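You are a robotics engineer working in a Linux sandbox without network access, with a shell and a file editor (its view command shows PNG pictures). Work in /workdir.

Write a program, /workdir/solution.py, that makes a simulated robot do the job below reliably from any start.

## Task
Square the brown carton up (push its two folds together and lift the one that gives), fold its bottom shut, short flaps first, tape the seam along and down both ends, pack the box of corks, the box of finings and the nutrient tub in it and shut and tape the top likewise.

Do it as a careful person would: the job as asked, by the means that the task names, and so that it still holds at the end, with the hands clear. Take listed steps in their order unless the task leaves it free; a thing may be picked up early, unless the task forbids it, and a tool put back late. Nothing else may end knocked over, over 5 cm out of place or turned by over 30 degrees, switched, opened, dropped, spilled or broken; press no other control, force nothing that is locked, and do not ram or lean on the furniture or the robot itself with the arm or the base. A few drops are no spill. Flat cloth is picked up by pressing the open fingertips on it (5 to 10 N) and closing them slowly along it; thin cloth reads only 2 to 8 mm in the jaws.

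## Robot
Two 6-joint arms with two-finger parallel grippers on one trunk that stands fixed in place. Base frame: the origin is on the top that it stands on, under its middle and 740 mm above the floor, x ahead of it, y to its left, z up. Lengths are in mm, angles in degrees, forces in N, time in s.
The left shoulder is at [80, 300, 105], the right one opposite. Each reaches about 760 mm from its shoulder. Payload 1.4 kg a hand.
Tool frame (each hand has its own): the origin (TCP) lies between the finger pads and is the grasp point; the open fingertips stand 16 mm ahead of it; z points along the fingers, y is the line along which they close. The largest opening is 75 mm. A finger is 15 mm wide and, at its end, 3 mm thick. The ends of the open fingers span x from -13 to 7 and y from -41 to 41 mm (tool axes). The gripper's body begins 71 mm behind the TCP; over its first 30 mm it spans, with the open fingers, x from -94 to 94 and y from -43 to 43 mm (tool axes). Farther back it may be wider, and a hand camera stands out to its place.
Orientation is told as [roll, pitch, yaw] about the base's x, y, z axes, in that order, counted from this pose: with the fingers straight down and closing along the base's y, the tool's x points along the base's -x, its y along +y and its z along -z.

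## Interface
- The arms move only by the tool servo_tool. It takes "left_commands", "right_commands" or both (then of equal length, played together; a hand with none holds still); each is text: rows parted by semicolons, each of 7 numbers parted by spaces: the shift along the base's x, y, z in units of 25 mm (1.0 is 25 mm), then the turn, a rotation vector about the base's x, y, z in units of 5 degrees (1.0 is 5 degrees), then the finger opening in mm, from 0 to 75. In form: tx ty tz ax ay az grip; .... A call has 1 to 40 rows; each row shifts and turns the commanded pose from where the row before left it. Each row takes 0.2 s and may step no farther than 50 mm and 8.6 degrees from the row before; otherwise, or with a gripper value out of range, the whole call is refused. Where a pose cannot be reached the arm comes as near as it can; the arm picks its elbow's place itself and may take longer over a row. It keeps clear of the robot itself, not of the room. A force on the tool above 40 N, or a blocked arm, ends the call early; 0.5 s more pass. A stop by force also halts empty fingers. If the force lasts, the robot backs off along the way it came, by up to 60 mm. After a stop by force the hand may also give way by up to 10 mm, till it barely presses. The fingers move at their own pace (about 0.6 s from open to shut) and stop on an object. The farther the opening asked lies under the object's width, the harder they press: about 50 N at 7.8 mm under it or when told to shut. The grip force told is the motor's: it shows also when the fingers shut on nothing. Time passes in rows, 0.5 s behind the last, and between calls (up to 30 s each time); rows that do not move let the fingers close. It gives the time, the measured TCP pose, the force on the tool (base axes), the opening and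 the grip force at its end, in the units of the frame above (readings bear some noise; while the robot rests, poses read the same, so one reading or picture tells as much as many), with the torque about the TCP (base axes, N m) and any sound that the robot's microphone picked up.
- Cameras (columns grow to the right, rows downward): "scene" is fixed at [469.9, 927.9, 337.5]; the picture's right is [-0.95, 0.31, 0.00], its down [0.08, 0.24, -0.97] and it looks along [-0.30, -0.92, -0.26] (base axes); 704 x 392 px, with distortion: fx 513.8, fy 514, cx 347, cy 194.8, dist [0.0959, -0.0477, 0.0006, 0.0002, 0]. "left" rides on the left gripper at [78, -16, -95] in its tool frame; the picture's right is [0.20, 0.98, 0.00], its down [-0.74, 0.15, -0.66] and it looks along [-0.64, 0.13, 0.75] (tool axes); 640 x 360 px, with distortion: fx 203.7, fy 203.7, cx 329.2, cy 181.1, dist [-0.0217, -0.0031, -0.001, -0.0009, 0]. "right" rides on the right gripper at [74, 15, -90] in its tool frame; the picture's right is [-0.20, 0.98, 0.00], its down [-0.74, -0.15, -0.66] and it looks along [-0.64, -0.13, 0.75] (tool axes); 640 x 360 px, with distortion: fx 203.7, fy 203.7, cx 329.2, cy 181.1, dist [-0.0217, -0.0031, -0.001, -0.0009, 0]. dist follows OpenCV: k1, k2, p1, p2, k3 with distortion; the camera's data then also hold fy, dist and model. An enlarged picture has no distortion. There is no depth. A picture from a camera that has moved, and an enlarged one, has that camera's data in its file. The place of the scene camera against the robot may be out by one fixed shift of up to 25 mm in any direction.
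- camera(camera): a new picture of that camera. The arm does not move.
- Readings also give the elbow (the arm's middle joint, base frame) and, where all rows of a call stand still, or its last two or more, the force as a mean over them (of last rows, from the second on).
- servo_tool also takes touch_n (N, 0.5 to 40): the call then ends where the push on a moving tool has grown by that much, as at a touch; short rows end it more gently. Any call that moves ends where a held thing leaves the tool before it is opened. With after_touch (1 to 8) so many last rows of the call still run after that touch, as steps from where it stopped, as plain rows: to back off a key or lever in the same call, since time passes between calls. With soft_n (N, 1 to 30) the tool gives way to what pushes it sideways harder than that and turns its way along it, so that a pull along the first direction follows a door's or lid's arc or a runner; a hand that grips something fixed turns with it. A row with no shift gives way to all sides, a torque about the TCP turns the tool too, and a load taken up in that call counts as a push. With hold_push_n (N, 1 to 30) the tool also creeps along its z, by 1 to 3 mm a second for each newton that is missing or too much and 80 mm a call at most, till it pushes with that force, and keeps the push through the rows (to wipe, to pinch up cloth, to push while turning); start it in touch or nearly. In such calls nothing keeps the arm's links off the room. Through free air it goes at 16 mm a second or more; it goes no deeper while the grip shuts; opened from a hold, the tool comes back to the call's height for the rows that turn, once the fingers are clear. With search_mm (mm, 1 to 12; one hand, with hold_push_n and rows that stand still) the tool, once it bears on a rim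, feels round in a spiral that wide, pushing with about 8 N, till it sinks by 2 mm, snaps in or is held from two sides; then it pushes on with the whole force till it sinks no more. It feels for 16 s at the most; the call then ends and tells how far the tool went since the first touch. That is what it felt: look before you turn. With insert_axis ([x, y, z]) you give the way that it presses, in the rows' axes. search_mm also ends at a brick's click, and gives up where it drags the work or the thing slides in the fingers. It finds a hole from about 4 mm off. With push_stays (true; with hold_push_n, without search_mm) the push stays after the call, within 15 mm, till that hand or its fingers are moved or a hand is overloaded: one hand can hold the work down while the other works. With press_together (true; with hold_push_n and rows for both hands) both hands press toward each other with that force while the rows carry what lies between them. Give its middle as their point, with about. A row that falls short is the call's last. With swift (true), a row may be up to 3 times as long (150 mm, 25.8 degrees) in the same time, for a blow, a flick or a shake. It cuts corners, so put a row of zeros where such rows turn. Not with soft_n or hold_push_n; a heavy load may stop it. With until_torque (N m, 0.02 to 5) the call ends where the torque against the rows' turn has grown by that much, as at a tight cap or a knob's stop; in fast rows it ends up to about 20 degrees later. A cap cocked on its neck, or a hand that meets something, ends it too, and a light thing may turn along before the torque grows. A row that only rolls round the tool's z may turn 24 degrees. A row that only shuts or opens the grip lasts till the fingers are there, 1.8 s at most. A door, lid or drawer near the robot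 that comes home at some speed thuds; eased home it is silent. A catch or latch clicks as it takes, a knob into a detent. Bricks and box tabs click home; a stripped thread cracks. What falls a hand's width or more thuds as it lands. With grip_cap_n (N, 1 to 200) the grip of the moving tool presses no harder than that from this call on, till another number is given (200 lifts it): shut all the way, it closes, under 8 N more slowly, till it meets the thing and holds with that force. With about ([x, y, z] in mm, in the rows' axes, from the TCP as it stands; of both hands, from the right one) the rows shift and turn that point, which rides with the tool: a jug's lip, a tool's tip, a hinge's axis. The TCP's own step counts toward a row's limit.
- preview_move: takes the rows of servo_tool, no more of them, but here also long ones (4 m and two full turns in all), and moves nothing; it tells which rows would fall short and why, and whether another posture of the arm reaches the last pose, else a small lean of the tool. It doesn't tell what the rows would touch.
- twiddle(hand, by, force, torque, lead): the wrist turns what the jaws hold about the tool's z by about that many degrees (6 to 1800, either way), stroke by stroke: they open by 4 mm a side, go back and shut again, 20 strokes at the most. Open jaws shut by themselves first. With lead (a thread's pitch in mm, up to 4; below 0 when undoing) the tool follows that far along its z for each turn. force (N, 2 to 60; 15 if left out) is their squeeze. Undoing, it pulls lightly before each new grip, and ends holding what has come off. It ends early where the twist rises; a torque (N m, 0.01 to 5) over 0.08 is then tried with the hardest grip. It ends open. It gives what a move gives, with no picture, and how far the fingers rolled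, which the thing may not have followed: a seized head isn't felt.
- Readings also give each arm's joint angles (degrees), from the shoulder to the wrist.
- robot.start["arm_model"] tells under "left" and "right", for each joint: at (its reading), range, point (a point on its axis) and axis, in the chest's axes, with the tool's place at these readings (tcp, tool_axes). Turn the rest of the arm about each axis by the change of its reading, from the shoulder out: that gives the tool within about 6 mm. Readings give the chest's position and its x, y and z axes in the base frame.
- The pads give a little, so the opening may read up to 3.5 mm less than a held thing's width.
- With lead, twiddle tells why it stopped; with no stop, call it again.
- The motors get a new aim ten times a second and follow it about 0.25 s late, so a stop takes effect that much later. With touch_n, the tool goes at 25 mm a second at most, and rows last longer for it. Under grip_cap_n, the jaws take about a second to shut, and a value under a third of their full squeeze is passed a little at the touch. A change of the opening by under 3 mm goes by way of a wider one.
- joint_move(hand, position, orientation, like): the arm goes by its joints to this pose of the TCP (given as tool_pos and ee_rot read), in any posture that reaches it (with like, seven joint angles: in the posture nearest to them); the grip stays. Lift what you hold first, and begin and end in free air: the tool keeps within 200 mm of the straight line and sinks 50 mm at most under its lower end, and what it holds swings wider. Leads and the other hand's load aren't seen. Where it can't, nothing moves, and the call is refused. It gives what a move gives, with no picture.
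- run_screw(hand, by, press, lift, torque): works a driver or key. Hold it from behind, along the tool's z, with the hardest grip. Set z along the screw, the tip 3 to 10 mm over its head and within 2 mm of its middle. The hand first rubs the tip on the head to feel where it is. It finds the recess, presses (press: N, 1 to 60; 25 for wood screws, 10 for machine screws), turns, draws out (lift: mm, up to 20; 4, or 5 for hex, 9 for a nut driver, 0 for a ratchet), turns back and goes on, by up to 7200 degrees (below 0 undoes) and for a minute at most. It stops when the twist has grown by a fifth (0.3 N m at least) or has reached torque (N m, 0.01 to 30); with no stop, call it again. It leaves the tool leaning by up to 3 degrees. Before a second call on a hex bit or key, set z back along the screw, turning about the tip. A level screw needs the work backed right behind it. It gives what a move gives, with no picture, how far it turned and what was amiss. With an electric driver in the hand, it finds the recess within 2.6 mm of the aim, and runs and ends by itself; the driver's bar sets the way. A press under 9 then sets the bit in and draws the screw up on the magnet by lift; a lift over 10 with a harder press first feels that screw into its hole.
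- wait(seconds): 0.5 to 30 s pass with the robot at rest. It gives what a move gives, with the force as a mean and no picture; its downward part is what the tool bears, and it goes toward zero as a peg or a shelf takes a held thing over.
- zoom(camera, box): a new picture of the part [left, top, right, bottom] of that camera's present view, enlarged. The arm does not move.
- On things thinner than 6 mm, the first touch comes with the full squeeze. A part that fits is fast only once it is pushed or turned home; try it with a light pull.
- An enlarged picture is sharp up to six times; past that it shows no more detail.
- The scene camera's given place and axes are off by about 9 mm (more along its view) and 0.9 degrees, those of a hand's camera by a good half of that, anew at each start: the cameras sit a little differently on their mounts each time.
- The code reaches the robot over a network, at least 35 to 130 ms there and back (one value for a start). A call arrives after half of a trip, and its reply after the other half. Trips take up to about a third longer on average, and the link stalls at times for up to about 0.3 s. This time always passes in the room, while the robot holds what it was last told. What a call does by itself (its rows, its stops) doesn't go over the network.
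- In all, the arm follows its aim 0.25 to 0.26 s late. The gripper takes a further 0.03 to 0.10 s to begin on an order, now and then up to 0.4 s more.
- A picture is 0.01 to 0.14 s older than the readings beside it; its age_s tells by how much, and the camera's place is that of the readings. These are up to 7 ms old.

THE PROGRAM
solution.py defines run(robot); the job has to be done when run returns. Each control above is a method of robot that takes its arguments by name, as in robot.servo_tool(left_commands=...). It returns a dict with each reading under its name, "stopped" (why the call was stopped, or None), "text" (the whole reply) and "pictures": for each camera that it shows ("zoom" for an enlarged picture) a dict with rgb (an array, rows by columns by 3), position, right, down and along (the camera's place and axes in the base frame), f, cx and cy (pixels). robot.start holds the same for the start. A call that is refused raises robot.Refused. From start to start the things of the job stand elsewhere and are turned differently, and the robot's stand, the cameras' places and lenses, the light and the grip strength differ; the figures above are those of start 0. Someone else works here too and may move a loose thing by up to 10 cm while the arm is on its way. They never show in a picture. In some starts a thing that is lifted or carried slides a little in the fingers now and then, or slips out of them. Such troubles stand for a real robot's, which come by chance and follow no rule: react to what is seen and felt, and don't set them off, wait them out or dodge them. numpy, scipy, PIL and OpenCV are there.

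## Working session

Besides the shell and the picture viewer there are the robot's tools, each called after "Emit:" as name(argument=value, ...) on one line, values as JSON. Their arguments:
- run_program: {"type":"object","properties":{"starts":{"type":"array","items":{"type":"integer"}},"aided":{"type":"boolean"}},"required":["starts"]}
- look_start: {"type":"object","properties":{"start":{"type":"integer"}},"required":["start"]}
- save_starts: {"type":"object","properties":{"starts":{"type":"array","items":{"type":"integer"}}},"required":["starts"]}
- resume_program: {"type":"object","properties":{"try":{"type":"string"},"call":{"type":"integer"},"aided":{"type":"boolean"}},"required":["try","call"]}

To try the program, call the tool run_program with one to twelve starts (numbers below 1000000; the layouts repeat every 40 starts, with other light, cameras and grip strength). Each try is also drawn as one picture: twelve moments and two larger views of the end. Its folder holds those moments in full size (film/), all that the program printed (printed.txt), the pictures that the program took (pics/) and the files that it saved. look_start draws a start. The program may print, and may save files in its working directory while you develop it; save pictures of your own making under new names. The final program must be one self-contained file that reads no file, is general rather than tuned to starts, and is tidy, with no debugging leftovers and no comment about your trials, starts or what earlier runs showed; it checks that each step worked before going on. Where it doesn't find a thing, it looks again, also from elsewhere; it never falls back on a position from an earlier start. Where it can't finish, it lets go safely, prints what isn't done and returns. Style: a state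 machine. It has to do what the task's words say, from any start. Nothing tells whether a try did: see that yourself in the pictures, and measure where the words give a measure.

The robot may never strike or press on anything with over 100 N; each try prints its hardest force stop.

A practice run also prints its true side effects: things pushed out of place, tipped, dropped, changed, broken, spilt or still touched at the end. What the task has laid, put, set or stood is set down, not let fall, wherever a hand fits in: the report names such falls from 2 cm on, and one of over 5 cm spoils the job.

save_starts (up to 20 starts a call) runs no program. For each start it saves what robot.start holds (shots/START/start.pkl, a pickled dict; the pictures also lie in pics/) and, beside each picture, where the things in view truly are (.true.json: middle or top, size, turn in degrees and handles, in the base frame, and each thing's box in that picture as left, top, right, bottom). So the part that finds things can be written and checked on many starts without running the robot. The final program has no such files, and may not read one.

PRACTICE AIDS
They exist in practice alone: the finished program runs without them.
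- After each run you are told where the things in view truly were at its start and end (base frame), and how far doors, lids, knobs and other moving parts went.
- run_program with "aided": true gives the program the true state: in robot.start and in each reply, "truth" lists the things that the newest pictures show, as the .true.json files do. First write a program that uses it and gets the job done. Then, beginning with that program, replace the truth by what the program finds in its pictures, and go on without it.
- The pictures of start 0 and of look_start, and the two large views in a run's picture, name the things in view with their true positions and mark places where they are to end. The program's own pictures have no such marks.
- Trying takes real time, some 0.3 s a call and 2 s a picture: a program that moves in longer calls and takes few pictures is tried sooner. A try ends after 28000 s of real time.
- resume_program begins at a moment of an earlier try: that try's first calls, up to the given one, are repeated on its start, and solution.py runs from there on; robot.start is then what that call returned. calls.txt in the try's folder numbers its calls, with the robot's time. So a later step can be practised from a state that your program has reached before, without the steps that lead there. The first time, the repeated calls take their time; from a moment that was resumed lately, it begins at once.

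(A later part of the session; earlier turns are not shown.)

```bash
cd /workdir; sed -n 520,930p p/5_job.py
```

```text
        """Slides the flat carton toward its place under a fingertip of each hand."""
        body, start = self.body, self.frame
        turn = np.clip(wrap(SQUARING.yaw - start.yaw), -50, 50)
        middle, end = Frame(start(0, WIDTH / 2, 0), start.yaw), Frame(SQUARING(0, WIDTH / 2, 0), start.yaw + turn)
        across = rot_z(-start.yaw - turn / 2) @ (0, 1, 0)
        spot = across * min(145, 95 / max(abs(across[0]), .1))

        def place(share, side):
            return middle.toward(end, share)(*spot * side)

        def hands(share, height=0, press=0, pull=0, extra=(ZERO, ZERO)):
            return [arm.leaning(place(share, arm.side) + more + (9 + height) * UP, tool(-25 * arm.side, 85),
                                FINGERTIP, 0,
                                pull * unit(place(share + .01, arm.side) - place(share, arm.side)) - press * UP)
                    for arm, more in zip(body.arms, extra)]

        self.approach_carton(*hands(0, 50))
        self.note_carton(self.carton, self.carton.at(*end(0, -WIDTH / 2, 0)[:2], end.yaw))
        body.go_both([hands(0), hands(0, 0, 6)], step=15)
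        grips = [arm.where() - place(0, arm.side) for arm in body.arms]
        body.go_both([hands(share, 0, 6, 2.5) for share in (.1, .25, .5, .75, 1)], step=14, hold=1)
        lags = [(place(1, arm.side) + grip - arm.where()) * LEVEL for arm, grip in zip(body.arms, grips)]
        body.go(*hands(1, 0, 6, 2.5, np.clip(lags, -25, 25)), step=8, hold=1)
        rests = [(arm.where() - place(1, arm.side)) * LEVEL for arm in body.arms]
        body.go_both([hands(1, height, extra=rests) for height in (0, 15, 70)], step=14)
        return self.check_carton

    def square_up(self):
        """Pushes the folds together, lifts the one that gives, and bends it past square."""
        body, (carton, opening, _) = self.body, self.carton
        stop = tool(min(carton.yaw + 90, 102), 31, 90)

        def pusher(angle, force=0, gap=0, rise=0):
            y, z = 121 + WIDTH * cos(angle) + 2 * sin(angle) + gap, 142 * sin(angle) - 4 + rise
            pitch = np.interp(angle, (45, 65, 90), (58, 50, 45))
            return tip(carton(0, y, z), tool(carton.yaw - 90, pitch), 60, carton.along(0, -force, 0))

        def hands(angle, force):
            return pusher(angle, force), tip(carton(0, -116, 0), stop, 0, carton.along(0, .9 * force, -3))

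        self.approach_carton(pusher(opening, 0, 7, 50), tip(carton(0, -130, 50), stop, 0))
        self.note_carton(self.carton, self.carton._replace(opening=87))
        body.go(pusher(opening, 0, 8, 2), tip(carton(0, -125, -1), stop), step=12, hold=1)
        for angle, force in ((2, 3), (2.5, 10), (3, 17), (4.5, 23), (7, 25), (12, 24), (18, 18), (28, 11),
                             (45, 6)):
            if angle > opening - 1:
                body.go(*hands(angle, force if opening < 10 else 5), step=6)
        self.expect_arrival(body.arms, 35, 'the carton does not open')
        body.go_both([hands(angle, 3) for angle in (max(65, opening), 90, 115, 133)], step=10)
        body.wait(5)
        body.go(left=[pusher(angle) for angle in (115, 100, 85, 70)],
                right=[tip(carton(0, -116, 0), stop)] * 3 + [tip(carton(0, -145, 40), stop)], step=15)
        return self.check_carton

    def pinch_flap(self, goal):
        self.body.settle(self.left)
        self.body.go(left=goal, step=12, hold=1)
        self.body.go(left=Goal(grip=0))
        if not 1 < self.left.width < 9:
            raise Trouble('the flap is not in the fingers')

    def stand_up(self):
        """Takes the tube by its upper bottom flap and stands it on its top flaps."""
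        body, arm, (carton, opening, _) = self.body, self.left, self.carton
        p = carton(112, 32 + WIDTH * cos(opening), WIDTH * sin(opening) + 6)
        for slant in range(55, 71, 5):
            R = tool(carton.yaw + 180 + slant, 0, -90)
            if abs(arm.inverse(p, R)[4]) < 72:
                break
        self.approach_carton(Goal(p + carton.along(42, 10, 0), R, 44), self.right.rest)
        self.pinch_flap(Goal(p, R))
        self.note_carton(self.carton, Carton(CROSSWISE, 90, OPEN))
        end, way = CROSSWISE(-32, -77, 62), []
        for share in np.linspace(0, 1, 10):
            place, tilt = p + (end - p) * share, 90 * share
            place[2] = BOARD_TOP + 8 + 239 * sin(tilt) + (p[2] - BOARD_TOP) * cos(tilt)
            yaw = carton.yaw + wrap(CROSSWISE.yaw + 90 - carton.yaw) * share
            way.append(Goal(place, rot_z(yaw) @ rot_y(-tilt) @ carton.R.T @ R))
        arm.mass = .09
        body.go(left=way, step=15, turn_step=5)
        arm.let_go()
        body.go(left=Goal(end), step=5)
        body.go(left=Goal(grip=44))
        body.go(left=Goal(CROSSWISE(-60, -77, 108), tool(CROSSWISE.yaw, 18)))
        return self.check_carton

    def slide_carton(self):
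        """Turns and slides the standing carton by a long flap."""
        body, start, end = self.body, self.frame, self.destination.frame
        pitch = 60 if self.carton.upright else 30
        self.approach_carton(Goal(start(-20, 77, 110), tool(start.yaw - 6, pitch - 8), 50), self.right.rest)
        self.pinch_flap(Goal(start(-12, 77, 60), tool(start.yaw, pitch)))
        frames = [start.toward(end, share) for share in np.linspace(0, 1, 9)]
        body.go(left=[Goal(frame(-12, 77, 62), tool(frame.yaw, pitch)) for frame in frames],
                step=12, turn_step=4, hold=1)
        body.go(left=Goal(grip=40))
        body.go(left=Goal(end(-12, 77, 105), tool(end.yaw - 8, pitch - 8)))
        return self.check_carton

    # ---- Folding the flaps ----

    def fold_bottom_shorts(self):
        """Bends both short flaps so far in that they spring back to level."""
        body, carton = self.body, self.frame

        def hands(x, z, pitch):
            return (tip(carton(-x, 0, z), tool(carton.yaw + 10, pitch), 0),
                    tip(carton(x, 0, z), tool(carton.yaw + 155, pitch), 0))

        self.approach_carton(*hands(140, 62, 40))
        body.go_both([hands(*point) for point in (
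            (118, 60, 40), (100, 56, 42), (80, 45, 45), (65, 20, 48), (62, -5, 50), (66, -28, 55),
            (82, -48, 62), (103 + 6 * min(self.bends, 3), -50, 66))], step=10)
        body.wait(10)
        body.go_both([hands(66, -20, 55), hands(90, 50, 42), hands(150, 70, 35)], step=15)
        self.bends += 1
        self.least_fold = 85 - self.bends
        return self.check_carton

    def on_far_flap(self, angle, force, gap=0, radius=55):
        """The goal that has the left hand pull the far flap when that is folded by an angle."""
        carton, out = self.frame, vec(cos(angle), 0, sin(angle))
        place = vec(LENGTH / 2 - radius * sin(angle), 10, radius * cos(angle)) + (10 + gap) * out
        return self.left.leaning(carton(*place), tool(carton.yaw - 12, 68), FINGERTIP, 0,
                                 -force * carton.along(*out))

    def fold_top_shorts(self):
        """The things inside keep the near flap from being bent over, so the right hand stays on it."""
        body, carton = self.body, self.frame

        def on_near_flap(angle, force, gap=0):
            out = vec(-cos(angle), 0, sin(angle))
            place = vec(42 * sin(angle) - LENGTH / 2, -22, 42 * cos(angle)) + (8 + gap) * out
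            return tip(carton(*place), tool(carton.yaw + 25, 30), 0, -force * carton.along(*out))

        self.approach_carton(self.on_far_flap(0, 0, 12, 100), on_near_flap(0, 0, 20))
        body.go(left=self.on_far_flap(0, 0, 22), step=12)
        flaps, self.bends = self.carton.flaps, 0
        for angle in (0, 10, 20, 35, 50, 65, 80, 95, 110):
            far, near = (np.clip(1 + .2 * (angle - rest), 0, 4) for rest in (flaps.far, flaps.near))
            body.go(self.on_far_flap(angle, far), on_near_flap(angle, 1.2 * near), step=8, hold=1)
        self.right.contact = vec(7, 0, -20)
        body.go(right=Goal(force=-15 * UP))
        return self.bend_far_flap

    def bend_far_flap(self):
        body, hook = self.body, self.on_far_flap
        if self.bends:
            body.move(self.left, hook(90, 0, 90))
            body.go(left=[hook(80, 0, 20), hook(90, 2), hook(110, 4)], step=10)
        body.go(left=[hook(angle, 4 + self.bends) for angle in (125, 140, 153)], step=5, hold=1)
        body.wait(8)
        body.go(left=[hook(125, 2), hook(95, 0), hook(90, 0, 30), hook(90, 0, 90)], step=15)
        self.bends += 1
        views = self.inspect(self.frame(0, 0, -30), [self.left], FAR_EYES)
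        self.note_carton(find_flap(views, self.carton.folded(near=110), 'far'))
        return self.bend_far_flap if self.carton.flaps.far < 84 and self.bends < 3 else self.fold_longs

    def on_long_flap(self, arm, x, angle, force=None, gap=0, radius=64):
        """The goal that has a hand push the long flap on its side when that is folded by an angle."""
        carton, rest = self.frame, np.clip(getattr(self.carton.flaps, arm.name) - 5, 0, 75)
        if force is None:
            force = np.clip(1 + .3 * (angle - rest), 0, 4 + .04 * angle)
        angle = max(angle, rest)
        y = WIDTH / 2 - radius * sin(angle) + (4 + gap) * cos(angle)
        z = radius * cos(angle) + (8 + gap) * sin(angle)
        push = -force * carton.along(0, arm.side * cos(angle), sin(angle))
        if arm is self.left:
            return tip(carton(x, y + 3, z), tool(carton.yaw - 58, 21), 0, push)
        return tip(carton(x, -y - 26, z), tool(carton.yaw + 45, 33), 60, push)

    def fold_longs(self):
        if self.long_flaps[self.carton.upper_side] == UNCREASED:
            self.long_flaps[self.carton.upper_side] = ANY_FOLD
        return self.fold_top_longs if self.carton.upright else self.fold_bottom_longs

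    def fold_bottom_longs(self):
        body, left, right = self.body, self.left, self.right

        def hands(angle, force=None, gap=0):
            return (self.on_long_flap(left, 30, angle, force, gap),
                    self.on_long_flap(right, 55, angle, force, gap))

        self.approach_carton(*hands(0, 0, 25))
        right.contact = vec(0, 31, 12)
        self.least_fold = 180       # should the long flaps catch, the short ones are bent again
        body.go_both([hands(angle) for angle in FOLDING[:5]], step=4)
        self.expect_arrival(body.arms, 22, 'the long flaps catch on the short ones')
        body.go_both([hands(angle) for angle in FOLDING[5:]] + [hands(90, 9)], step=4, hold=1)
        body.wait(3)
        body.go(left=tip(self.frame(7, 48, 8), left.R, 0, -9 * UP), step=8, hold=1)
        return self.hold_shut

    def fold_top_longs(self):
        """The left flap goes first and holds the near one down; each hand steadies the carton in turn."""
        body, left, right, carton = self.body, self.left, self.right, self.frame
        body.move(left, self.on_long_flap(left, -25, 0, 0, 25))
        body.go(left=[self.on_long_flap(left, -25, angle, radius=64 - .15 * angle) for angle in FOLDING]
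                + [self.on_long_flap(left, -25, 90, 10, radius=50)], step=4, hold=1)
        self.expect_arrival([left], 25, 'the left flap does not go down')
        body.wait(1.5)
        if right.force.any():
            body.go(right=[Goal(), tip(carton(-80, -22, 25), right.R), tip(carton(-135, -40, 40), right.R)],
                    step=12)
        right.contact = vec(0, 31, 12)
        body.move(right, self.on_long_flap(right, -3, 0, 0, 25))
        pushes = [self.on_long_flap(right, -3, angle) for angle in FOLDING] + [self.on_long_flap(right, -3, 90, 9)]
        body.go([Goal(force=goal.force * (-1, -1, 0) - 8 * UP) for goal in pushes], pushes, step=4, hold=1)
        body.wait(5)
        return self.hold_shut

    def over_seam(self, height, force=0):
        """The goal that has a finger of the right hand over each long flap."""
        return tip(self.frame(55, 3, height), tool(self.frame.yaw + 65, 51), 75, -force * UP)

    def hold_shut(self):
        """The open right hand takes over both long flaps, and the left hand leaves."""
        body, left, right, carton = self.body, self.left, self.right, self.frame
        self.expect_arrival(body.arms, 25, 'the long flaps do not go down')
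        self.long_flaps[self.carton.upper_side] = CREASED
        right.contact, x = PAD, carton.local(left.where())[0]
        body.go(right=[tip(carton(55, -45, 18), right.R), self.over_seam(22, 2), self.over_seam(8, 4),
                       self.over_seam(8, 13)], step=8, hold=1)
        body.go(left=[Goal(), tip(carton(x, 45, 25), left.R), tip(carton(x, 100, 75), left.R)], step=12)
        self.note_carton(self.carton._replace(flaps=SHUT))
        return self.check_shut

    def hold_again(self):
        """The right hand goes back onto flaps that have stayed down."""
        self.approach_carton(self.left.rest, self.over_seam(70))
        self.body.go(right=[self.over_seam(8, force) for force in (0, 4, 13)], step=8, hold=1)
        return self.check_shut

    def check_shut(self):
        self.locate_carton([self.left])
        if min(self.carton.flaps.left, self.carton.flaps.right) < 68:
            raise Trouble('a long flap has sprung up again')
        self.note_carton(self.carton._replace(flaps=SHUT))
        self.tick_off(f'folding the {self.carton.upper_side} shut')
        return self.take_gun

    # ---- Taping ----

    def take_gun(self):
        self.fetch_gun()
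        if self.left.contact[2] > 2:
            raise Trouble('the tape gun has slid toward the fingertips')
        self.roller = Roller(self.body, Frame(self.frame(0, 0, 3), self.frame.yaw))
        self.body.move(self.left, self.roller.goal(vec(-150, 0, 40), 12))
        return self.tape_near_end

    def tape_near_end(self):
        body, roller = self.body, self.roller
        self.tapings += 1
        body.go(right=Goal(force=-21 * UP))
        body.go(left=roller.goal(vec(-144, 0, -50), 6), step=12)
        self.measure_gun()
        roller.to(-138, -56, 6, within=4)
        roller.to(-128, -56, 6, push=1.5)
        roller.to(-123, -56, 6, push=3)
        for z, lean in ((-56, 6), (-43, 6), (-29, 10), (-16, 15)):
            roller.to(-122, z, lean, push=6.5)
        self.measure_gun()
        roller.find_wall(-123, roller.to(-122, -12, 20, push=2))
        roller.to(-123, -2, 20, push=1.5)
        for height in (21, 29):
            roller.to(-123, height - 3, 20, within=4)
            roller.to(-114, height, 20)
            if roller.to(-104, height, 20, within=5)[0] > -112:
                return self.tape_seam
            roller.ease(-126, height, 20)
        raise Trouble('the tape gun catches on the edge of the carton')

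    def tape_seam(self):
        """Once the roller bears on the seam, the right hand moves over to the carton's edge."""
        body, roller, top = self.body, self.roller, self.roller.top
        roller.to(-103, 9, 20, press=3)
        roller.to(-100, 9, 20, press=7)
        roller.to(-88, 9, 20, press=8)
        roller.to(-76, 9, 20, press=8)
        roller.ease(-72, 9, 16, press=4)
        lifted, beside = tool(top.yaw + 65, 38), tool(min(top.yaw + 80, 95), 28)
        body.go(right=[tip(top(59, 0, 3), lifted), tip(top(70, -10, 25), lifted)], step=8, hold=2)
        body.go(right=[tip(top(50, -55, 25), beside, 60), tip(top(30, -58, 2), beside),
                       tip(top(30, -58, 0), beside, 60, -14 * UP)], step=10, hold=2)
        for x in range(-58, 90, 24):
            roller.to(x, 9, 20 + .22 * max(x, 0), press=8, within=12)
        self.measure_gun()
        for x in range(95, 112, 4):
            if roller.where()[0] < 94:
                roller.to(x, 9, 44, press=7, within=25)
        roller.ease(106, 12, 52)
        return self.tape_far_end

    def tape_far_end(self):
        """Rolls the tape down the far end, and tips the gun till its blade cuts."""
        body, roller = self.body, self.roller
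        self.long_flaps[self.carton.upper_side] = TAPED
        body.go(right=Goal(force=-20 * UP))
        roller.to(122, 11, 56, within=6)
        roller.to(131, 1, 56, within=5)
        roller.to(129, -12, 56, within=4)
        roller.find_wall(123, roller.to(123, -12, 56, push=-3))
        for z in (-13, -27, -41, -54, -64):
            roller.to(122, z, 56, push=-7.5)
        body.last_sound = ''
        for lean in (48, 42, 36):
            roller.to(122, -62, lean, push=-7, within=14)
            if body.last_sound == 'snap':
                break
        roller.ease(126, -62, lean)
        body.go(left=[roller.goal(vec(153, 0, -50), lean), roller.goal(vec(156, 20, 38), 22)], step=12)
        return self.return_gun

    def return_gun(self):
        top, R = self.roller.top, self.right.R
        self.body.go(right=[Goal(), tip(top(30, -58, 25), R), tip(top(10, -150, 40), tool(75, 35))], step=12)
        if self.carton.upright:
            self.gun_place = self.gun_home
        self.measure_gun()
        self.lay_gun()
        return self.check_tape

    def check_tape(self):
        views = self.locate_carton(self.body.arms, END_EYES)
        bare = bare_spots(views, self.frame)
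        if bare:
            bare = bare_spots(views + self.locate_carton(self.body.arms, OTHER_END_EYES), self.frame)
        if not bare:
            self.tick_off(f'taping the {self.carton.upper_side}')
        elif self.tapings < MOST_TAPINGS:
            print(f'The {self.carton.upper_side} lacks tape at {bare} spots.')
            if bare > 12 and self.long_flaps[self.carton.upper_side] == TAPED:
                self.long_flaps[self.carton.upper_side] = CREASED
                return self.check_carton
            return self.hold_again
        elif bare > 3:
            return None
        self.note_carton(self.carton._replace(flaps=SHUT))
        return self.check_gun if self.carton.upright else self.turn_over

    def check_gun(self):
        self.locate_gun()
        if not self.gun.near(self.gun_home, 25, 12):
            return self.shift_gun
        self.tick_off('putting the tape gun back')
        return None

    # ---- Turning over and packing ----

    def turn_over(self):
        """Lifts the carton between the hands; the right one rolls it over, the left is the pivot."""
        body = self.body
        start = Frame(self.frame(0, 0, -55), self.frame.yaw)
        aloft, end = Frame((335, 40, 205), -8), Frame(PACKING(5, 0, -45), PACKING.yaw - 2)

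        def hands(frame, roll, force=7, gap=0, rise=0, heading=0, pitch=0):
            slope = 30 + pitch / 5
            return (tip(frame(0, 79 + gap + 7 * sin(slope), rise), tool(-75, slope), 0,
                        frame.along(0, -force, 0)),
                    tip(frame(0, -79 - gap - 26 * sin(pitch), rise), tool(frame.yaw + 90 + heading, pitch, roll),
                        50, frame.along(0, force, 0)))

        askew = dict(heading=min(-17, -5 - start.yaw), pitch=6)
        self.approach_carton(*hands(start, -90, 0, 25, **askew))
        self.note_carton(self.carton, Carton(PACKING, 90, OPEN))
        body.go_both([hands(start, -90, 0, **askew), hands(start, -90, **askew)], step=8, hold=1)
        self.expect_arrival(body.arms, 20, 'the carton is not between the hands')
        body.go_both([hands(start, -90, rise=20, **askew), hands(aloft, -90)], step=10, turn_step=4, hold=1)
        body.go_both([hands(aloft, roll) for roll in range(-60, 91, 30)], hold=1)
        body.go_both([hands(Frame(end(5, 0, 50), 2), 90, pitch=20), hands(end, 90, pitch=26)], step=10, hold=1)
        body.go_both([hands(end, 90, 0, pitch=26), hands(end, 90, 0, 30, 20, -10, 26)], step=10)
        self.tapings = 0
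        return self.check_carton

    def pack(self):
        body, arm, carton = self.body, self.right, self.frame
        tub_lies = TUB in self.items and abs(self.items[TUB].R[2, 2]) < .7
        name = next(name for name in ((FININGS, CORKS, TUB) if tub_lies else (TUB, CORKS, FININGS))
                    if name in self.items)
        body.move(self.left, self.left.rest)
        held = self.pick(name, packing=True)
        end_is_free = all(x > -45 for x, _, _ in self.packed.values())
        berth = 'left' if name == CORKS else 'end' if end_is_free else 'right'
        depth, forward = held.points()[:, 2].max(), held.points()[:, 0].max() if name != TUB else 25
        way = [arm.leaning(carton(-35, 0, FLAP + 35 + depth - held.centre[2]), tool(carton.yaw, 90), held.centre)]
        for x, y, z, tilt in BERTHS[berth]:
            lowest = FLOOR + 1 + depth * cos(tilt) + arm.width / 2 * abs(sin(tilt))
            place = carton(max(x, forward - 103), y, max(z, lowest) - UPRIGHT_RIM)
            way.append(arm.leaning(place, carton.R @ rot_x(tilt) @ tool(0, 90)))
        body.move(arm, way[0])
        self.confirm(carton_stays(body.pictures(*body.arms), self.carton), CARTON)
        body.go(right=way[1:], step=15, turn_step=4, hold=1)
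        self.expect_arrival([arm], 28, f'the {name} does not go down into the carton')
        body.go(right=Goal(grip=min(75, arm.width + (20 if berth == 'left' else 13))))
        arm.let_go()
        body.go(right=way[-2::-1], step=20, turn_step=5)
        self.items[name] = held.placed(way[-1].p, way[-1].R)
        self.locate_item(name)
        if name not in self.packed:
            raise Trouble(f'the {name} is not in the carton')
        return self.pack if self.items else self.check_carton


def run(robot):
    Job(robot).run()
```

```bash
cd /workdir; cat p/2_arms.py; cat t8.py
```

```text
# --------------------------------------------------------------------------------------------
# The arms
# --------------------------------------------------------------------------------------------

JOINT_MIN = vec(-148, -88, -75, -88, -88, -118)
JOINT_MAX = vec(148, 118, 85, 88, 88, 118)
STIFFNESS = vec(80, 80, 80, 10, 10, 10)        # N m per radian
FLEX = vec(0, .04, .07, .15, .2, 0)            # unread give, degrees per N m
PLAY = vec(0, .04, .03, .05, .18, 0)           # unread backlash, degrees
FRICTION = vec(.35, .18, .24, .6, .8, .65)     # lag behind the command, degrees
LOAD_FRICTION = vec(.1, .1, .1, .3, .3, .3)    # further lag, degrees per N m
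SAG = vec(0, 0, .22, 0, 0, 0)
LEVER = vec(7, 7, 6, 5.8, 5.8, 5.8)            # rough travel of the hand, mm per degree
CAMERA_MOUNT = {'left': (vec(78, -16, -95.5), rot([-34.38, -28.08, 74.67])),
                'right': (vec(78, 16, -95), rot([-29.48, -36.15, 96.78]))}
PAD = vec(0, 0, 12)

# The errors of one arm's model, as they lie in one vector.
OFFSETS, CAMERA_SHIFT, CAMERA_TURN = slice(0, 6), slice(6, 9), slice(9, 12)
BASE_SHIFT, MORE_FLEX, MORE_PLAY, ERRORS = slice(12, 15), slice(15, 21), slice(21, 27), 27

BOARD_TOP, FOOT_RADIUS = 12, 55
FURNITURE = [Box(vec(0, 0, BOARD_TOP - 500), vec(4000, 4000, 1000), np.eye(3)),
             Box(vec(-650, 0, 0), vec(1000, 4000, 4000), np.eye(3)),
             Box(vec(0, 0, 20), vec(96, 96, 40), np.eye(3)),
             Box(vec(0, 0, 50), vec(70, 70, 100), np.eye(3)),
             Box(vec(-15, 0, 400), vec(70, 44, 1000), np.eye(3))]


class Arm:
    """Kinematics of one soft arm, and what it has been told so far."""

    def __init__(self, name, reading):
        self.name = name
        self.side = 1 if name == 'left' else -1
        self.shoulder = vec(60, 300 * self.side, 105)
        self.rest = Goal(vec(300, 320 * self.side, 220), tool(0, 55), 75)
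        self.errors = np.zeros(ERRORS)
        self.grip, self.rows_told = 75, 0
        self.only_looks = False     # such an arm makes way for the other one
        self.let_go()
        self.read(reading)
        self.restart()
        self.last_route = [self.q]

    def let_go(self):
        self.contact = PAD          # where the hand's force acts, in the tool frame
        self.mass, self.mass_centre = 0, ZERO
        self.held = []              # balls that cover what the hand carries

    def read(self, reading):
        q = self.reading = reading[self.name + '_joint angles']
        self.measured = vec(-self.side * q[0], q[1], q[3] - 90, q[4],
                            self.side * (q[5] - 90), -self.side * q[6])
        self.width = reading[self.name + '_gripper_width']

    def restart(self):
        """Takes the place where the arm rests for the place where it is meant to be."""
        self.q = self.measured
        self.p, self.R = self.pose()
        self.aim = self.chain(self.q)[:2]
        self.force = ZERO
        self.drift = np.zeros(6)    # the way that each joint has moved last
        self.trim = np.zeros(6)

    def chain(self, q):
        """TCP, tool axes, and a point and an axis of each joint, by the nominal model."""
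        p, R, points, axes = self.shoulder, np.eye(3), [], []
        links = ((0, 0, 0), (20, 0, 0), (0, 0, 264), (245, 0, 60), (74, 0, 0), (0, 0, 0))
        for angle, link, axis in zip(q, links, (2, 1, 1, 1, 2, 0)):
            p = p + R @ link
            R = R @ (rot_x, rot_y, rot_z)[axis](angle)
            points.append(p)
            axes.append(R[:, axis])
        return p + R @ (166.3, 0, -44), R @ TOOL_AHEAD, np.array(points), np.array(axes)

    def inverse(self, p, R):
        wrist = p - R @ (44, 0, 166.3) - self.shoulder
        swing = bearing(wrist)
        M = rot_z(-swing) @ R
        pitch = np.arctan2(-M[2, 2], M[0, 2])
        out = np.hypot(wrist[0], wrist[1]) - 20 - 74 * np.cos(pitch)
        up = wrist[2] + 74 * np.sin(pitch)
        upper, fore = 264, np.hypot(245, 60)
        bend = np.arccos(np.clip((out**2 + up**2 - upper**2 - fore**2) / (2 * upper * fore), -1, 1))
        lift = np.arctan2(out, up) - np.arctan2(fore * np.sin(bend), upper + fore * np.cos(bend))
        elbow = bend - np.arctan2(245, 60)
        return np.r_[swing, np.degrees([lift, elbow, pitch - lift - elbow,
                                        np.arcsin(np.clip(M[1, 2], -1, 1)),
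                                        np.arctan2(M[1, 0], M[1, 1])])]

    def weight_torque(self, q):
        """Torque on each joint that bears the arm's own weight, N m."""
        _, R, P, axes = self.chain(q)
        centres = vec((P[1] + P[2]) / 2, (P[2] + P[3]) / 2, .25 * P[3] + .75 * P[4] + 45 * axes[4],
                      P[4] + 5 * R[:, 2], P[4] + 75 * R[:, 2])
        beyond = np.arange(1, 6) >= np.arange(6)[:, None]
        moment = np.einsum('jm,jmk->jk', beyond * vec(1.47, .98, .47, .4, .75), centres - P[:, None])
        return .00981 * (moment[:, 0] * axes[:, 1] - moment[:, 1] * axes[:, 0])

    def unread(self, q, errors):
        """How far the joints truly stand from their readings."""
        torque = self.weight_torque(q)
        return (errors[OFFSETS] + (FLEX + errors[MORE_FLEX]) * torque
                + (PLAY + errors[MORE_PLAY]) * np.tanh(torque / .1))

    def pose(self, q=None, errors=None):
        """True TCP and tool axes at some joint readings, by default the present ones."""
        q = self.measured if q is None else q
        errors = self.errors if errors is None else errors
        p, R = self.chain(q + self.unread(q, errors))[:2]
        return p + errors[BASE_SHIFT], R

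    def where(self, point=FINGERTIP):
        p, R = self.pose()
        return p + R @ point

    def mount(self, errors=None):
        errors = self.errors if errors is None else errors
        p, R = CAMERA_MOUNT[self.name]
        return p + errors[CAMERA_SHIFT], rot(errors[CAMERA_TURN]) @ R

    def camera_pose(self, q=None, errors=None):
        (p, R), (place, axes) = self.pose(q, errors), self.mount(errors)
        return p + R @ place, R @ axes

    def joints_for(self, p, R):
        """Joint readings for a true pose, and their least distance from a limit."""
        q = self.inverse(p - self.errors[BASE_SHIFT], R)
        q = q - self.unread(q, self.errors)
        wrist_when_stretched = 105 + .45 * q[2] - q[3]
        return q, min((q - JOINT_MIN).min(), (JOINT_MAX - q).min(), wrist_when_stretched)

    def leaning(self, place, R, point=ZERO, grip=None, force=ZERO):
        """The goal with a point of the tool at a place, leant outward as far as reach demands."""
        axis = unit(np.cross(place - self.shoulder, UP))
        for angle in range(0, 60, 2):
            leant = rot(angle * axis) @ R
            if self.joints_for(place - leant @ point, leant)[1] > 6:
                break
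        return Goal(place - leant @ point, leant, grip, force)

    def above(self, goal, height):
        return self.leaning(goal.p + height * UP, goal.R, grip=goal.grip)

    @property
    def droops(self):
        """Whether the hand is to be level, with nothing on it but the weight of a heavy load."""
        return self.mass > .3 and abs(self.R[2, 2]) < .5 and norm(self.force) < 1

    def aim_for(self, q, force, slack=False):
        """The pose to command so that the soft joints get to q and exert a force there.

        With slack, the friction of a wrist that has got there is left to bear a part of the load.
        """
        self.drift = np.clip(self.drift + (q - self.q) / .25, -1, 1)
        self.q = q
        p, R, points, axes = self.chain(q)

        def torque_of(point, push):
            return (np.cross(p + R @ point - points, push) * axes).sum(1) / 1000

        # The robot takes itself for blocked where its command lies too far beyond the hand.
        pushing = torque_of(self.contact, force)
        give = norm(self.chain(q + np.degrees(pushing / STIFFNESS))[0] - p)
        pushing /= max(1, give / 125, (give - 5 * norm(force)) / 29)
        torque = pushing + torque_of(self.mass_centre, 9.81 * self.mass * UP)
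        lag = FRICTION + LOAD_FRICTION * np.abs(self.weight_torque(q) - torque)
        drift = np.r_[self.drift[:3], .5 if slack else self.drift[3], self.drift[4:]]
        q = q + np.degrees(torque / STIFFNESS) + FLEX * torque + drift * lag - SAG + self.trim
        return self.chain(np.clip(q, JOINT_MIN + .5, JOINT_MAX - .5))[:2]

    def balls(self, Q, grip=None):
        """Centres (postures x balls x 3) and radii of balls that cover the arm and its load."""
        Q = np.atleast_2d(Q) + self.errors[OFFSETS]
        centres, radii = [], []

        def turn(joint, axis):
            return rot(np.outer(Q[:, joint], np.eye(3)[axis]))

        def cover(balls):
            balls = vec(*balls)
            centres.append(p[:, None] + np.einsum('nij,kj->nki', R, balls[:, :3]))
            radii.append(balls[:, 3])

        R = turn(0, 2)
        p, R = self.shoulder + self.errors[BASE_SHIFT] + R @ (20, 0, 0), R @ turn(1, 1)
        cover([(0, 0, z, 38) for z in (110, 160, 210, 264)])
        p, R = p + R @ (0, 0, 264), R @ turn(2, 1)
        cover([(x, 0, 60, 36) for x in (45, 95, 145, 195, 245)])
        p, R = p + R @ (245, 0, 60), R @ turn(3, 1)
        cover([(74, 0, 60, 42), (35, 0, 35, 35)])
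        p, R = p + R @ (74, 0, 0), R @ turn(4, 2) @ turn(5, 0)
        cover([(x, 0, 0, 34) for x in (-10, 30, 65)])
        p, R = p + R @ (166.3, 0, -44), R @ TOOL_AHEAD
        grip = self.grip if grip is None else grip
        jaw, slide, stalk = grip / 2, 25 + .375 * grip, -16 * self.side
        finger = ((0, jaw, 10, 6), (-4, jaw + 2, -3, 7), (-16, jaw + 2, -6, 7), (-4, jaw + 5, -17, 10),
                  (-26, jaw + 5, -18, 10), (-10, jaw + 10, -35, 17), (-40, jaw + 10, -35, 17),
                  (-75, jaw + 12, -50, 18), (-10, slide, -62, 20), (-45, slide, -62, 20),
                  (-76, slide, -62, 20))
        cover([(x, side * y, z, r) for side in (1, -1) for x, y, z, r in finger]
              + [(-10, 0, -65, 20), (-76, 0, -65, 20), (88, stalk, -105, 19),
                 (55, stalk, -108, 10), (25, stalk, -108, 10)] + self.held)
        return np.concatenate(centres, 1), np.concatenate(radii)

    def own_distance(self, centres):
        """How far the balls of the hand are from the arm's own mounting and upper arm."""
        hand, upper_arm = centres[:, 11:], centres[:, None, :4]
        mounting = Box(self.shoulder + self.errors[BASE_SHIFT] + (5, 0, -45), vec(110, 90, 170), np.eye(3))
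        shoulder_joint = 3.2 * centres[:, :1] - 2.2 * centres[:, 1:2]
        return np.min([mounting.distance(hand), norm(hand - shoulder_joint, axis=-1) - 47,
                       norm(hand[:, :, None] - upper_arm, axis=-1).min(-1) - 38], 0)

    def can_reach(self, goal):
        """Whether the hand can be lowered to a goal without coming too near its own arm."""
        if self.joints_for(goal.p, goal.R)[1] < 4:
            return False
        way = goal, self.above(goal, 35), self.above(goal, 75)
        centres, radii = self.balls([self.joints_for(stop.p, stop.R)[0] for stop in way])
        return (self.own_distance(centres) - radii[11:]).min() > 11

    def distance(self, points):
        centres, radii = self.balls(self.q)
        return (norm(points[..., None, :] - centres[0], axis=-1) - radii).min(-1)


class Body:
    """Moves both arms: along given ways, with forces, or round what is in the room."""

    def __init__(self, robot):
        self.robot = robot
        self.left, self.right = self.arms = Arm('left', robot.start), Arm('right', robot.start)
        self.obstacles = {}
        self.last_sound = ''

    def other(self, arm):
        return self.right if arm is self.left else self.left

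    def call(self, control, **arguments):
        try:
            reply = getattr(self.robot, control)(**arguments)
        except self.robot.Refused as refusal:
            raise Trouble(f'{control} was refused: {refusal}') from refusal
        if 'left_tool_pos' in reply:
            for arm in self.arms:
                arm.read(reply)
        for line in reply['text'].splitlines():
            if line.startswith('heard'):
                self.last_sound = line.split()[-1]
        return reply

    def wait(self, seconds):
        self.call('wait', seconds=seconds)

    def play(self, paths, hold=0, retries=2, **options):
        """Runs the arms through lists of (joints, opening, force), one row for each."""
        count = max(map(len, paths.values())) + max(hold, *(2 * arm.droops for arm in paths))
        paths = {arm: path + path[-1:] * (count - len(path)) for arm, path in paths.items()}
        rows, sources = {arm: [] for arm in paths}, []
        for i in range(count):
            steps = {}
            for arm, path in paths.items():
                q, grip, force = path[i]
                (p0, R0), (p, R) = arm.aim, arm.aim_for(q, force, slack=arm.droops and i == count - 1)
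                steps[arm] = (p - p0) / 25, turn_of(R @ R0.T) / 5, grip
                arm.aim, arm.only_looks = (p, R), False
            parts = 1 + int(max(max(norm(s) / 1.95, norm(t) / 1.7) for s, t, _ in steps.values()))
            sources += [i] * parts
            for arm, (shift, turn, grip) in steps.items():
                rows[arm] += [' '.join(f'{v:.5f}' for v in (*shift / parts, *turn / parts, grip))] * parts
                arm.rows_told += parts
        for i in range(0, len(sources), 40):
            commands = {arm.name + '_commands': ';'.join(rows[arm][i:i + 40]) for arm in paths}
            reply = self.call('servo_tool', **commands, **options)
            shortfalls = [float(shift) + 3 * float(turn)
                          for shift, turn in re.findall(r'short by (\S+) mm and (\S+) degrees', reply['text'])]
            if reply['stopped'] or 'out of reach' in reply['text'] and max(shortfalls, default=np.inf) > 10:
                rest = {arm: path[sources[:i + 40][-1]:] for arm, path in paths.items()}
                self.resume(rest, reply['stopped'] or 'out of reach', retries)
                break
            for arm in paths if shortfalls else ():
                arm.rows_told = np.inf

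    def resume(self, paths, reason, retries):
        """The robot may take a soft arm that only trails under its load for blocked; that one goes on."""
        goals = {arm: (arm.p, arm.R, arm.force) for arm in paths}
        self.take_stock(paths)
        behind = max(norm(arm.pose(path[0][0])[0] - arm.p) for arm, path in paths.items())
        if 'blocked' not in reason or behind > 50 or not retries:
            raise Trouble(f'a move ended early ({reason})')
        for arm, path in paths.items():
            q, grip, force = path[0]
            ramp = [(arm.q + (q - arm.q) * share, grip, force * share) for share in np.linspace(.2, 1, 5)]
            paths[arm] = [(q, grip, .92 * force) for q, grip, force in ramp + path]
            arm.p, arm.R, arm.force = goals[arm]
        self.play(paths, retries=retries - 1)

    def restate_aim(self, arm):
        """Rows only tell steps; this tells the robot the pose that they are meant to add up to."""
        angles = Rotation.from_matrix(arm.aim[1] @ rot_y(180)).as_euler('xyz', degrees=True)
        with contextlib.suppress(Trouble):
            self.call('joint_move', hand=arm.name, position=arm.aim[0].tolist(), orientation=angles.tolist(),
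                      like=list(arm.reading))
            arm.rows_told = 0

    def take_stock(self, stopped):
        """A stop resets the commands of both hands; one that had no part in it presses on."""
        for arm in self.arms:
            task = Goal(arm.p, arm.R, arm.grip, arm.force)
            arm.restart()
            arm.aim, arm.rows_told = arm.aim_for(arm.q, ZERO), np.inf
            self.restate_aim(arm)
            if arm not in stopped and task.force.any():
                self.go_one(arm, task)

    def settle(self, arm):
        """Nudges the joints against their friction till the hand is where it is meant to be."""
        for _ in range(4):
            if norm(arm.pose()[0] - arm.p) < 2.5:
                break
            miss = np.clip(arm.q - arm.measured, -1, 1)
            arm.trim = arm.trim + miss * (miss * arm.drift > .8 * abs(miss))
            arm.drift = np.clip(arm.drift + miss / .1, -1, 1)
            self.play({arm: [(arm.q, arm.grip, arm.force)]})

    def go(self, left=None, right=None, step=25, turn_step=6, **options):
        """Takes each hand straight through its goal or list of goals, both in time together."""
        ways = {arm: way if isinstance(way, list) else [way]
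                for arm, way in zip(self.arms, (left, right)) if way is not None}
        paths = {arm: [] for arm in ways}
        last = {arm: Goal(arm.p, arm.R, arm.grip, arm.force) for arm in ways}
        for k in range(max(map(len, ways.values()))):
            legs, count = {}, 1
            for arm, way in ways.items():
                a = last[arm]
                b = last[arm] = Goal(*(old if new is None else new
                                       for old, new in zip(a, way[min(k, len(way) - 1)])))
                legs[arm] = a, b, turn_of(b.R @ a.R.T)
                count = max(count, norm(b.p - a.p) / step, norm(legs[arm][2]) / turn_step,
                            norm(b.force - a.force) / 3)
            for arm, (a, b, turn) in legs.items():
                for t in np.linspace(0, 1, int(count + 1.999))[1:]:
                    q, margin = arm.joints_for(a.p + (b.p - a.p) * t, rot(turn * t) @ a.R)
                    if margin < -10:
                        raise Trouble(f'the {arm.name} hand cannot reach {b.p.round()}')
                    paths[arm].append((q, b.grip, a.force + (b.force - a.force) * t))
        for arm, goal in last.items():
            arm.p, arm.R, arm.grip, arm.force = goal
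        self.play(paths, **options)

    def go_both(self, pairs, **options):
        self.go([left for left, _ in pairs], [right for _, right in pairs], **options)

    def go_one(self, arm, way, **options):
        self.go(**{arm.name: way}, **options)

    def clearance(self, arm, Q, grip=None, ignore=(), table=True):
        """For each posture, the least gap between the arm and anything else."""
        X, radii = arm.balls(Q, grip)
        boxes = FURNITURE[0 if table else 1:] + [
            box for name, box in self.obstacles.items() if name not in ignore]
        gap = np.min([box.distance(X) for box in boxes] + [self.other(arm).distance(X) - 15], 0)
        gap[:, 11:] = np.minimum(gap[:, 11:], arm.own_distance(X) + 5)
        return (gap - radii).min(1)

    def route(self, arm, end, berth):
        """Postures between which the joints can run straight without meeting anything."""
        start = arm.q
        at_start, at_end = self.clearance(arm, [start, end]) - 3

        def span(a, b):
            return norm((a - b) * LEVER, axis=-1)

        def free(a, b):
            Q = np.linspace(a, b, int(span(a, b) / 18) + 2)
            needed = np.minimum(at_start + .1 * span(Q, start), at_end + .1 * span(Q, end))
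            return (self.clearance(arm, Q) > np.minimum(berth, needed)).all()

        if free(start, end):
            return [start, end]
        chance = np.random.default_rng(0)
        stops = (start + (end - start) * chance.uniform(0, 1, (400, 1)).round(1)
                 + chance.normal(0, 1, (400, 6)) * chance.uniform(3, 35, (400, 1)))
        stops = np.clip(stops, (-100, -50, -65, -80, -75, -110), (100, 99, 77, 80, 75, 110))
        stops = stops[self.clearance(arm, stops) > berth]
        stops = stops[np.argsort(span(stops, start) + span(stops, end))]
        firsts, lasts = [], []
        for stop in (*stops[:40], *arm.last_route, *stops[40:150]):
            is_first, is_last = free(start, stop), free(stop, end)
            if is_first and is_last:
                return [start, stop, end]
            firsts += [stop] * int(is_first)
            lasts += [stop] * int(is_last)
            for a, b in ([(stop, b) for b in lasts[:6] if is_first]
                         + [(a, stop) for a in firsts[:6] if is_last]):
                if free(a, b):
                    return [start, a, b, end]
        return None

    def move(self, arm, goal):
        """Takes a hand through free air to a goal, round whatever is in its way."""
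        end, margin = arm.joints_for(goal.p, goal.R)
        if margin < -5:
            raise Trouble(f'the {arm.name} hand cannot reach {goal.p.round()}')
        grip = arm.grip if goal.grip is None else goal.grip
        arm.grip = min(arm.grip, grip)
        other, (centres, radii) = self.other(arm), arm.balls(end)
        crowded = other.only_looks and (other.distance(centres) - radii).min() < 35
        stops = None if crowded else self.route(arm, end, 22)
        if not stops and other.only_looks:
            arm.only_looks = False
            self.move(other, other.rest)
            stops = self.route(arm, end, 22)
        stops, path = stops or self.route(arm, end, 8), []
        if not stops:
            raise Trouble(f'there is no free way for the {arm.name} arm')
        for a, b in zip(stops, stops[1:]):
            path += [(q, arm.grip, ZERO) for q in np.linspace(a, b, int(norm((b - a) * LEVER) / 45) + 2)[:-1]]
        path += [(end + (path[-1][0] - end) * share, grip, ZERO) for share in (.45, .15, .04, 0)]
        arm.p, arm.R, arm.grip, arm.force = goal.p, goal.R, grip, ZERO
        arm.trim, arm.last_route = np.zeros(6), stops
        self.play({arm: path[1:]})

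    def pictures(self, *arms):
        self.wait(.5)
        return [View(self.call('camera', camera=arm.name)['pictures'][arm.name], arm, self.other(arm))
                for arm in arms]

    def face(self, arm, eye, target):
        """Brings a hand's camera to or near a place, with a target in the free part of its view."""
        place, axes = arm.mount()
        for spread in (20, 50, 100):
            options = []
            for shift, aside, roll in itertools.product(
                    np.random.default_rng(0).normal(0, spread, (12, 3)), (0, -15, 15, -35, 35), range(0, 360, 15)):
                sight = unit(target - eye - shift)
                R = (tool(bearing(sight), -np.degrees(np.arcsin(sight[2])), roll)
                     @ rot_y(aside) @ rot_x(-12) @ axes.T)
                goal = Goal(eye + shift - R @ place, R, 75)
                q, margin = arm.joints_for(goal.p, R)
                if margin > 5 and abs(q[4]) < 75:
                    options.append((norm(shift) + abs(aside) + .06 * norm((q - arm.q) * LEVER), q, goal))
            for _, q, goal in sorted(options, key=lambda option: option[0]):
                if self.clearance(arm, q, 75)[0] > 25:
                    self.move(arm, goal)
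                    arm.only_looks = True
                    if arm.rows_told > 400:
                        self.restate_aim(arm)
                    return
        raise Trouble(f'the {arm.name} camera cannot be brought to {eye.round()}')


exec(open('lib.py').read())
def best(ms):
    ms=list(ms); print('   ',[int(100*max(m.score for m in ms[i:i+30])) for i in range(0,len(ms),30)],end=' '); return max(ms,key=lambda m:m.score)
sure=lambda m,l,n:m.pose
def test(V):
    t=time.time(); T=merged(V)['red tape gun']; s=spot_gun(V); V=clearest(V,grid(s,120,40),10); b=find_fallen_gun(V)
    print(s,len(V),b.centre.round(),'yaw',int(bearing(b.R[:,0])),'z',(b.R[:,2]*100).round(),'| true',T['centre'],T['yaw'],'%ds'%(time.time()-t))
d=load('072_start4020'); st=[int(l.split()[1]) for l in open('runs/072_start4020/log.txt') if l.startswith('==') and l.split()[2] in('seek_gun','recover')]
for a,b in zip(st,st[1:]): test([v for v in d['views'] if a<v.n<=b and v.hand=='left'][-18:])
d=load('072_start4015'); test([v for v in d['views'] if v.state=='seek_gun']); test([v for v in d['views'] if v.state=='survey'][:17])
```

```bash
cd /workdir; ls runs/072_start4020 runs/072_start4020/film | head -40; cat p/1_geometry.py; cat build.py
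```

```text
runs/072_start4020:
calls.txt
data.pkl
film
film.png
log.txt
pics
printed.txt
solution.py
z0140.jpg
z0162.jpg
z0182.jpg
z0213.jpg
z0235.jpg
z0256.jpg
z0279.jpg
z0301.jpg
z0371.jpg
z0381.jpg
z0404.jpg
z0487.jpg
z0533.jpg
z0543.jpg
z0565.jpg
z0612.jpg
z0679.jpg
z0744.jpg
z0808.jpg
z0874.jpg
z0938.jpg

runs/072_start4020/film:
00_0s.png
01_48s.png
02_100s.png
03_159s.png
04_263s.png
05_415s.png
06_651s.png
07_848s.png
"""Erects a flat carton, tapes its bottom, packs three things into it and tapes its top.

Lengths are in mm, angles in degrees and forces in N, all in the robot's base frame.
"""
import contextlib
import itertools
import re
from collections import namedtuple
from functools import cached_property, lru_cache, partial

import cv2
import numpy as np
from scipy.spatial.transform import Rotation

# --------------------------------------------------------------------------------------------
# Geometry
# --------------------------------------------------------------------------------------------

norm = np.linalg.norm


class Trouble(Exception):
    """A step did not go as planned."""


def vec(*values):
    return np.array(values, float)


def unit(v):
    return v / norm(v, axis=-1, keepdims=True)


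def cos(angle):
    return np.cos(np.radians(angle))


def sin(angle):
    return np.sin(np.radians(angle))


def wrap(angle, period=360):
    return (angle + period / 2) % period - period / 2


def bearing(v):
    return np.degrees(np.arctan2(v[1], v[0]))


def rot(turn):
    """Matrix of a rotation vector."""
    return Rotation.from_rotvec(np.radians(turn)).as_matrix()


def turn_of(R):
    """Rotation vector of a matrix."""
    return np.degrees(Rotation.from_matrix(R).as_rotvec())


def rot_x(a):
    return vec((1, 0, 0), (0, cos(a), -sin(a)), (0, sin(a), cos(a)))


def rot_y(a):
    return vec((cos(a), 0, sin(a)), (0, 1, 0), (-sin(a), 0, cos(a)))


def rot_z(a):
    return vec((cos(a), -sin(a), 0), (sin(a), cos(a), 0), (0, 0, 1))


ZERO = vec(0, 0, 0)
UP = vec(0, 0, 1)
LEVEL = vec(1, 1, 0)
TOOL_AHEAD = rot_y(90)
FINGERTIP = vec(0, 0, 15)

# A goal for a hand: TCP, tool axes, finger opening and the force that the hand is to exert.
# A place, axes or opening of None stay as they are.
Goal = namedtuple('Goal', 'p R grip force', defaults=(None, None, None, ZERO))


def tool(heading, pitch, roll=0):
    """Tool axes with the fingers along a heading, pitched down and rolled about themselves."""
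    return rot_z(heading) @ rot_y(pitch) @ rot_x(roll) @ TOOL_AHEAD


def tip(p, R, grip=None, force=ZERO):
    """The goal that puts the fingertips at p."""
    return Goal(p - R @ FINGERTIP, R, grip, force)


class Frame:
    """A level frame. Calling it turns its coordinates into those of the base."""

    def __init__(self, origin, yaw):
        self.origin, self.yaw, self.R = vec(*origin), yaw, rot_z(yaw)

    def __call__(self, x, y, z):
        return self.origin + self.R @ vec(x, y, z)

    def along(self, x, y, z):
        return self.R @ vec(x, y, z)

    def local(self, points):
        return (points - self.origin) @ self.R

    def toward(self, other, share):
        return Frame(self.origin + (other.origin - self.origin) * share,
                     self.yaw + wrap(other.yaw - self.yaw) * share)

    def near(self, other, distance, angle):
        return (norm((other.origin - self.origin)[:2]) < distance
                and abs(wrap(other.yaw - self.yaw)) < angle)


class Box(namedtuple('Box', 'centre size R')):
    """A cuboid, for the shape of a thing or for room that the arms keep out of."""

    def distance(self, points):
        d = np.abs((points - self.centre) @ self.R) - self.size / 2
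        return norm(np.maximum(d, 0), axis=-1) + np.minimum(d.max(-1), 0)

    def points(self, count=2):
        grid = vec(*itertools.product(np.linspace(-.5, .5, count), repeat=3))
        return self.centre + grid * self.size @ self.R.T

    def placed(self, origin, R):
        return Box(origin + R @ self.centre, self.size, R @ self.R)

    def hides(self, points, eye):
        start, ray = (points - self.centre) @ self.R, (eye - points) @ self.R + 1e-9
        half = (self.size / 2 - .2) * np.sign(ray)
        return np.maximum(((-half - start) / ray).max(-1), 0) < np.minimum(((half - start) / ray).min(-1), 1)


#!/usr/bin/env python3
"""build.py [final] [truth=a,b|all] [resume=RUN:CALL[:state]] [stop=state] [shots=0] [extra=file]"""
import sys,glob,pickle,io
o=dict(a.split('=') if '=' in a else (a,1) for a in sys.argv[1:])
src=''.join(open(f).read() for f in sorted(glob.glob('/workdir/p/*.py')))
if 'final' not in o:
    tr=o.get('truth',''); tr=['board','item','gun','lying','erect'] if tr=='all' else [x for x in tr.split(',') if x]
    dev=open('/workdir/dev/dev.py').read(); res=None
    if 'resume' in o:
        G=dict(TRUTH=[]); exec(src+dev,G); res=[]
        for r in o['resume'].split(','):
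            r=r.split(':'); res.append((int(r[1]),G['loads'](open('/workdir/runs/%s/data.pkl'%r[0],'rb').read())['states'][int(r[1])],r[2] if len(r)>2 else None))
    src+='\n\nTRUTH=%r; STOP=%r; SHOTS=%s; MAXSTATES=%s; MAXTROUBLES=%s\nRESUME=%r\n'%(tr,o.get('stop'),o.get('shots',1),o.get('max',100),o.get('troubles',6),res)+dev+(open(o['extra']).read() if 'extra' in o else '')
open(o.get('out','/workdir/solution.py'),'w').write(src); compile(src,'solution.py','exec')
```

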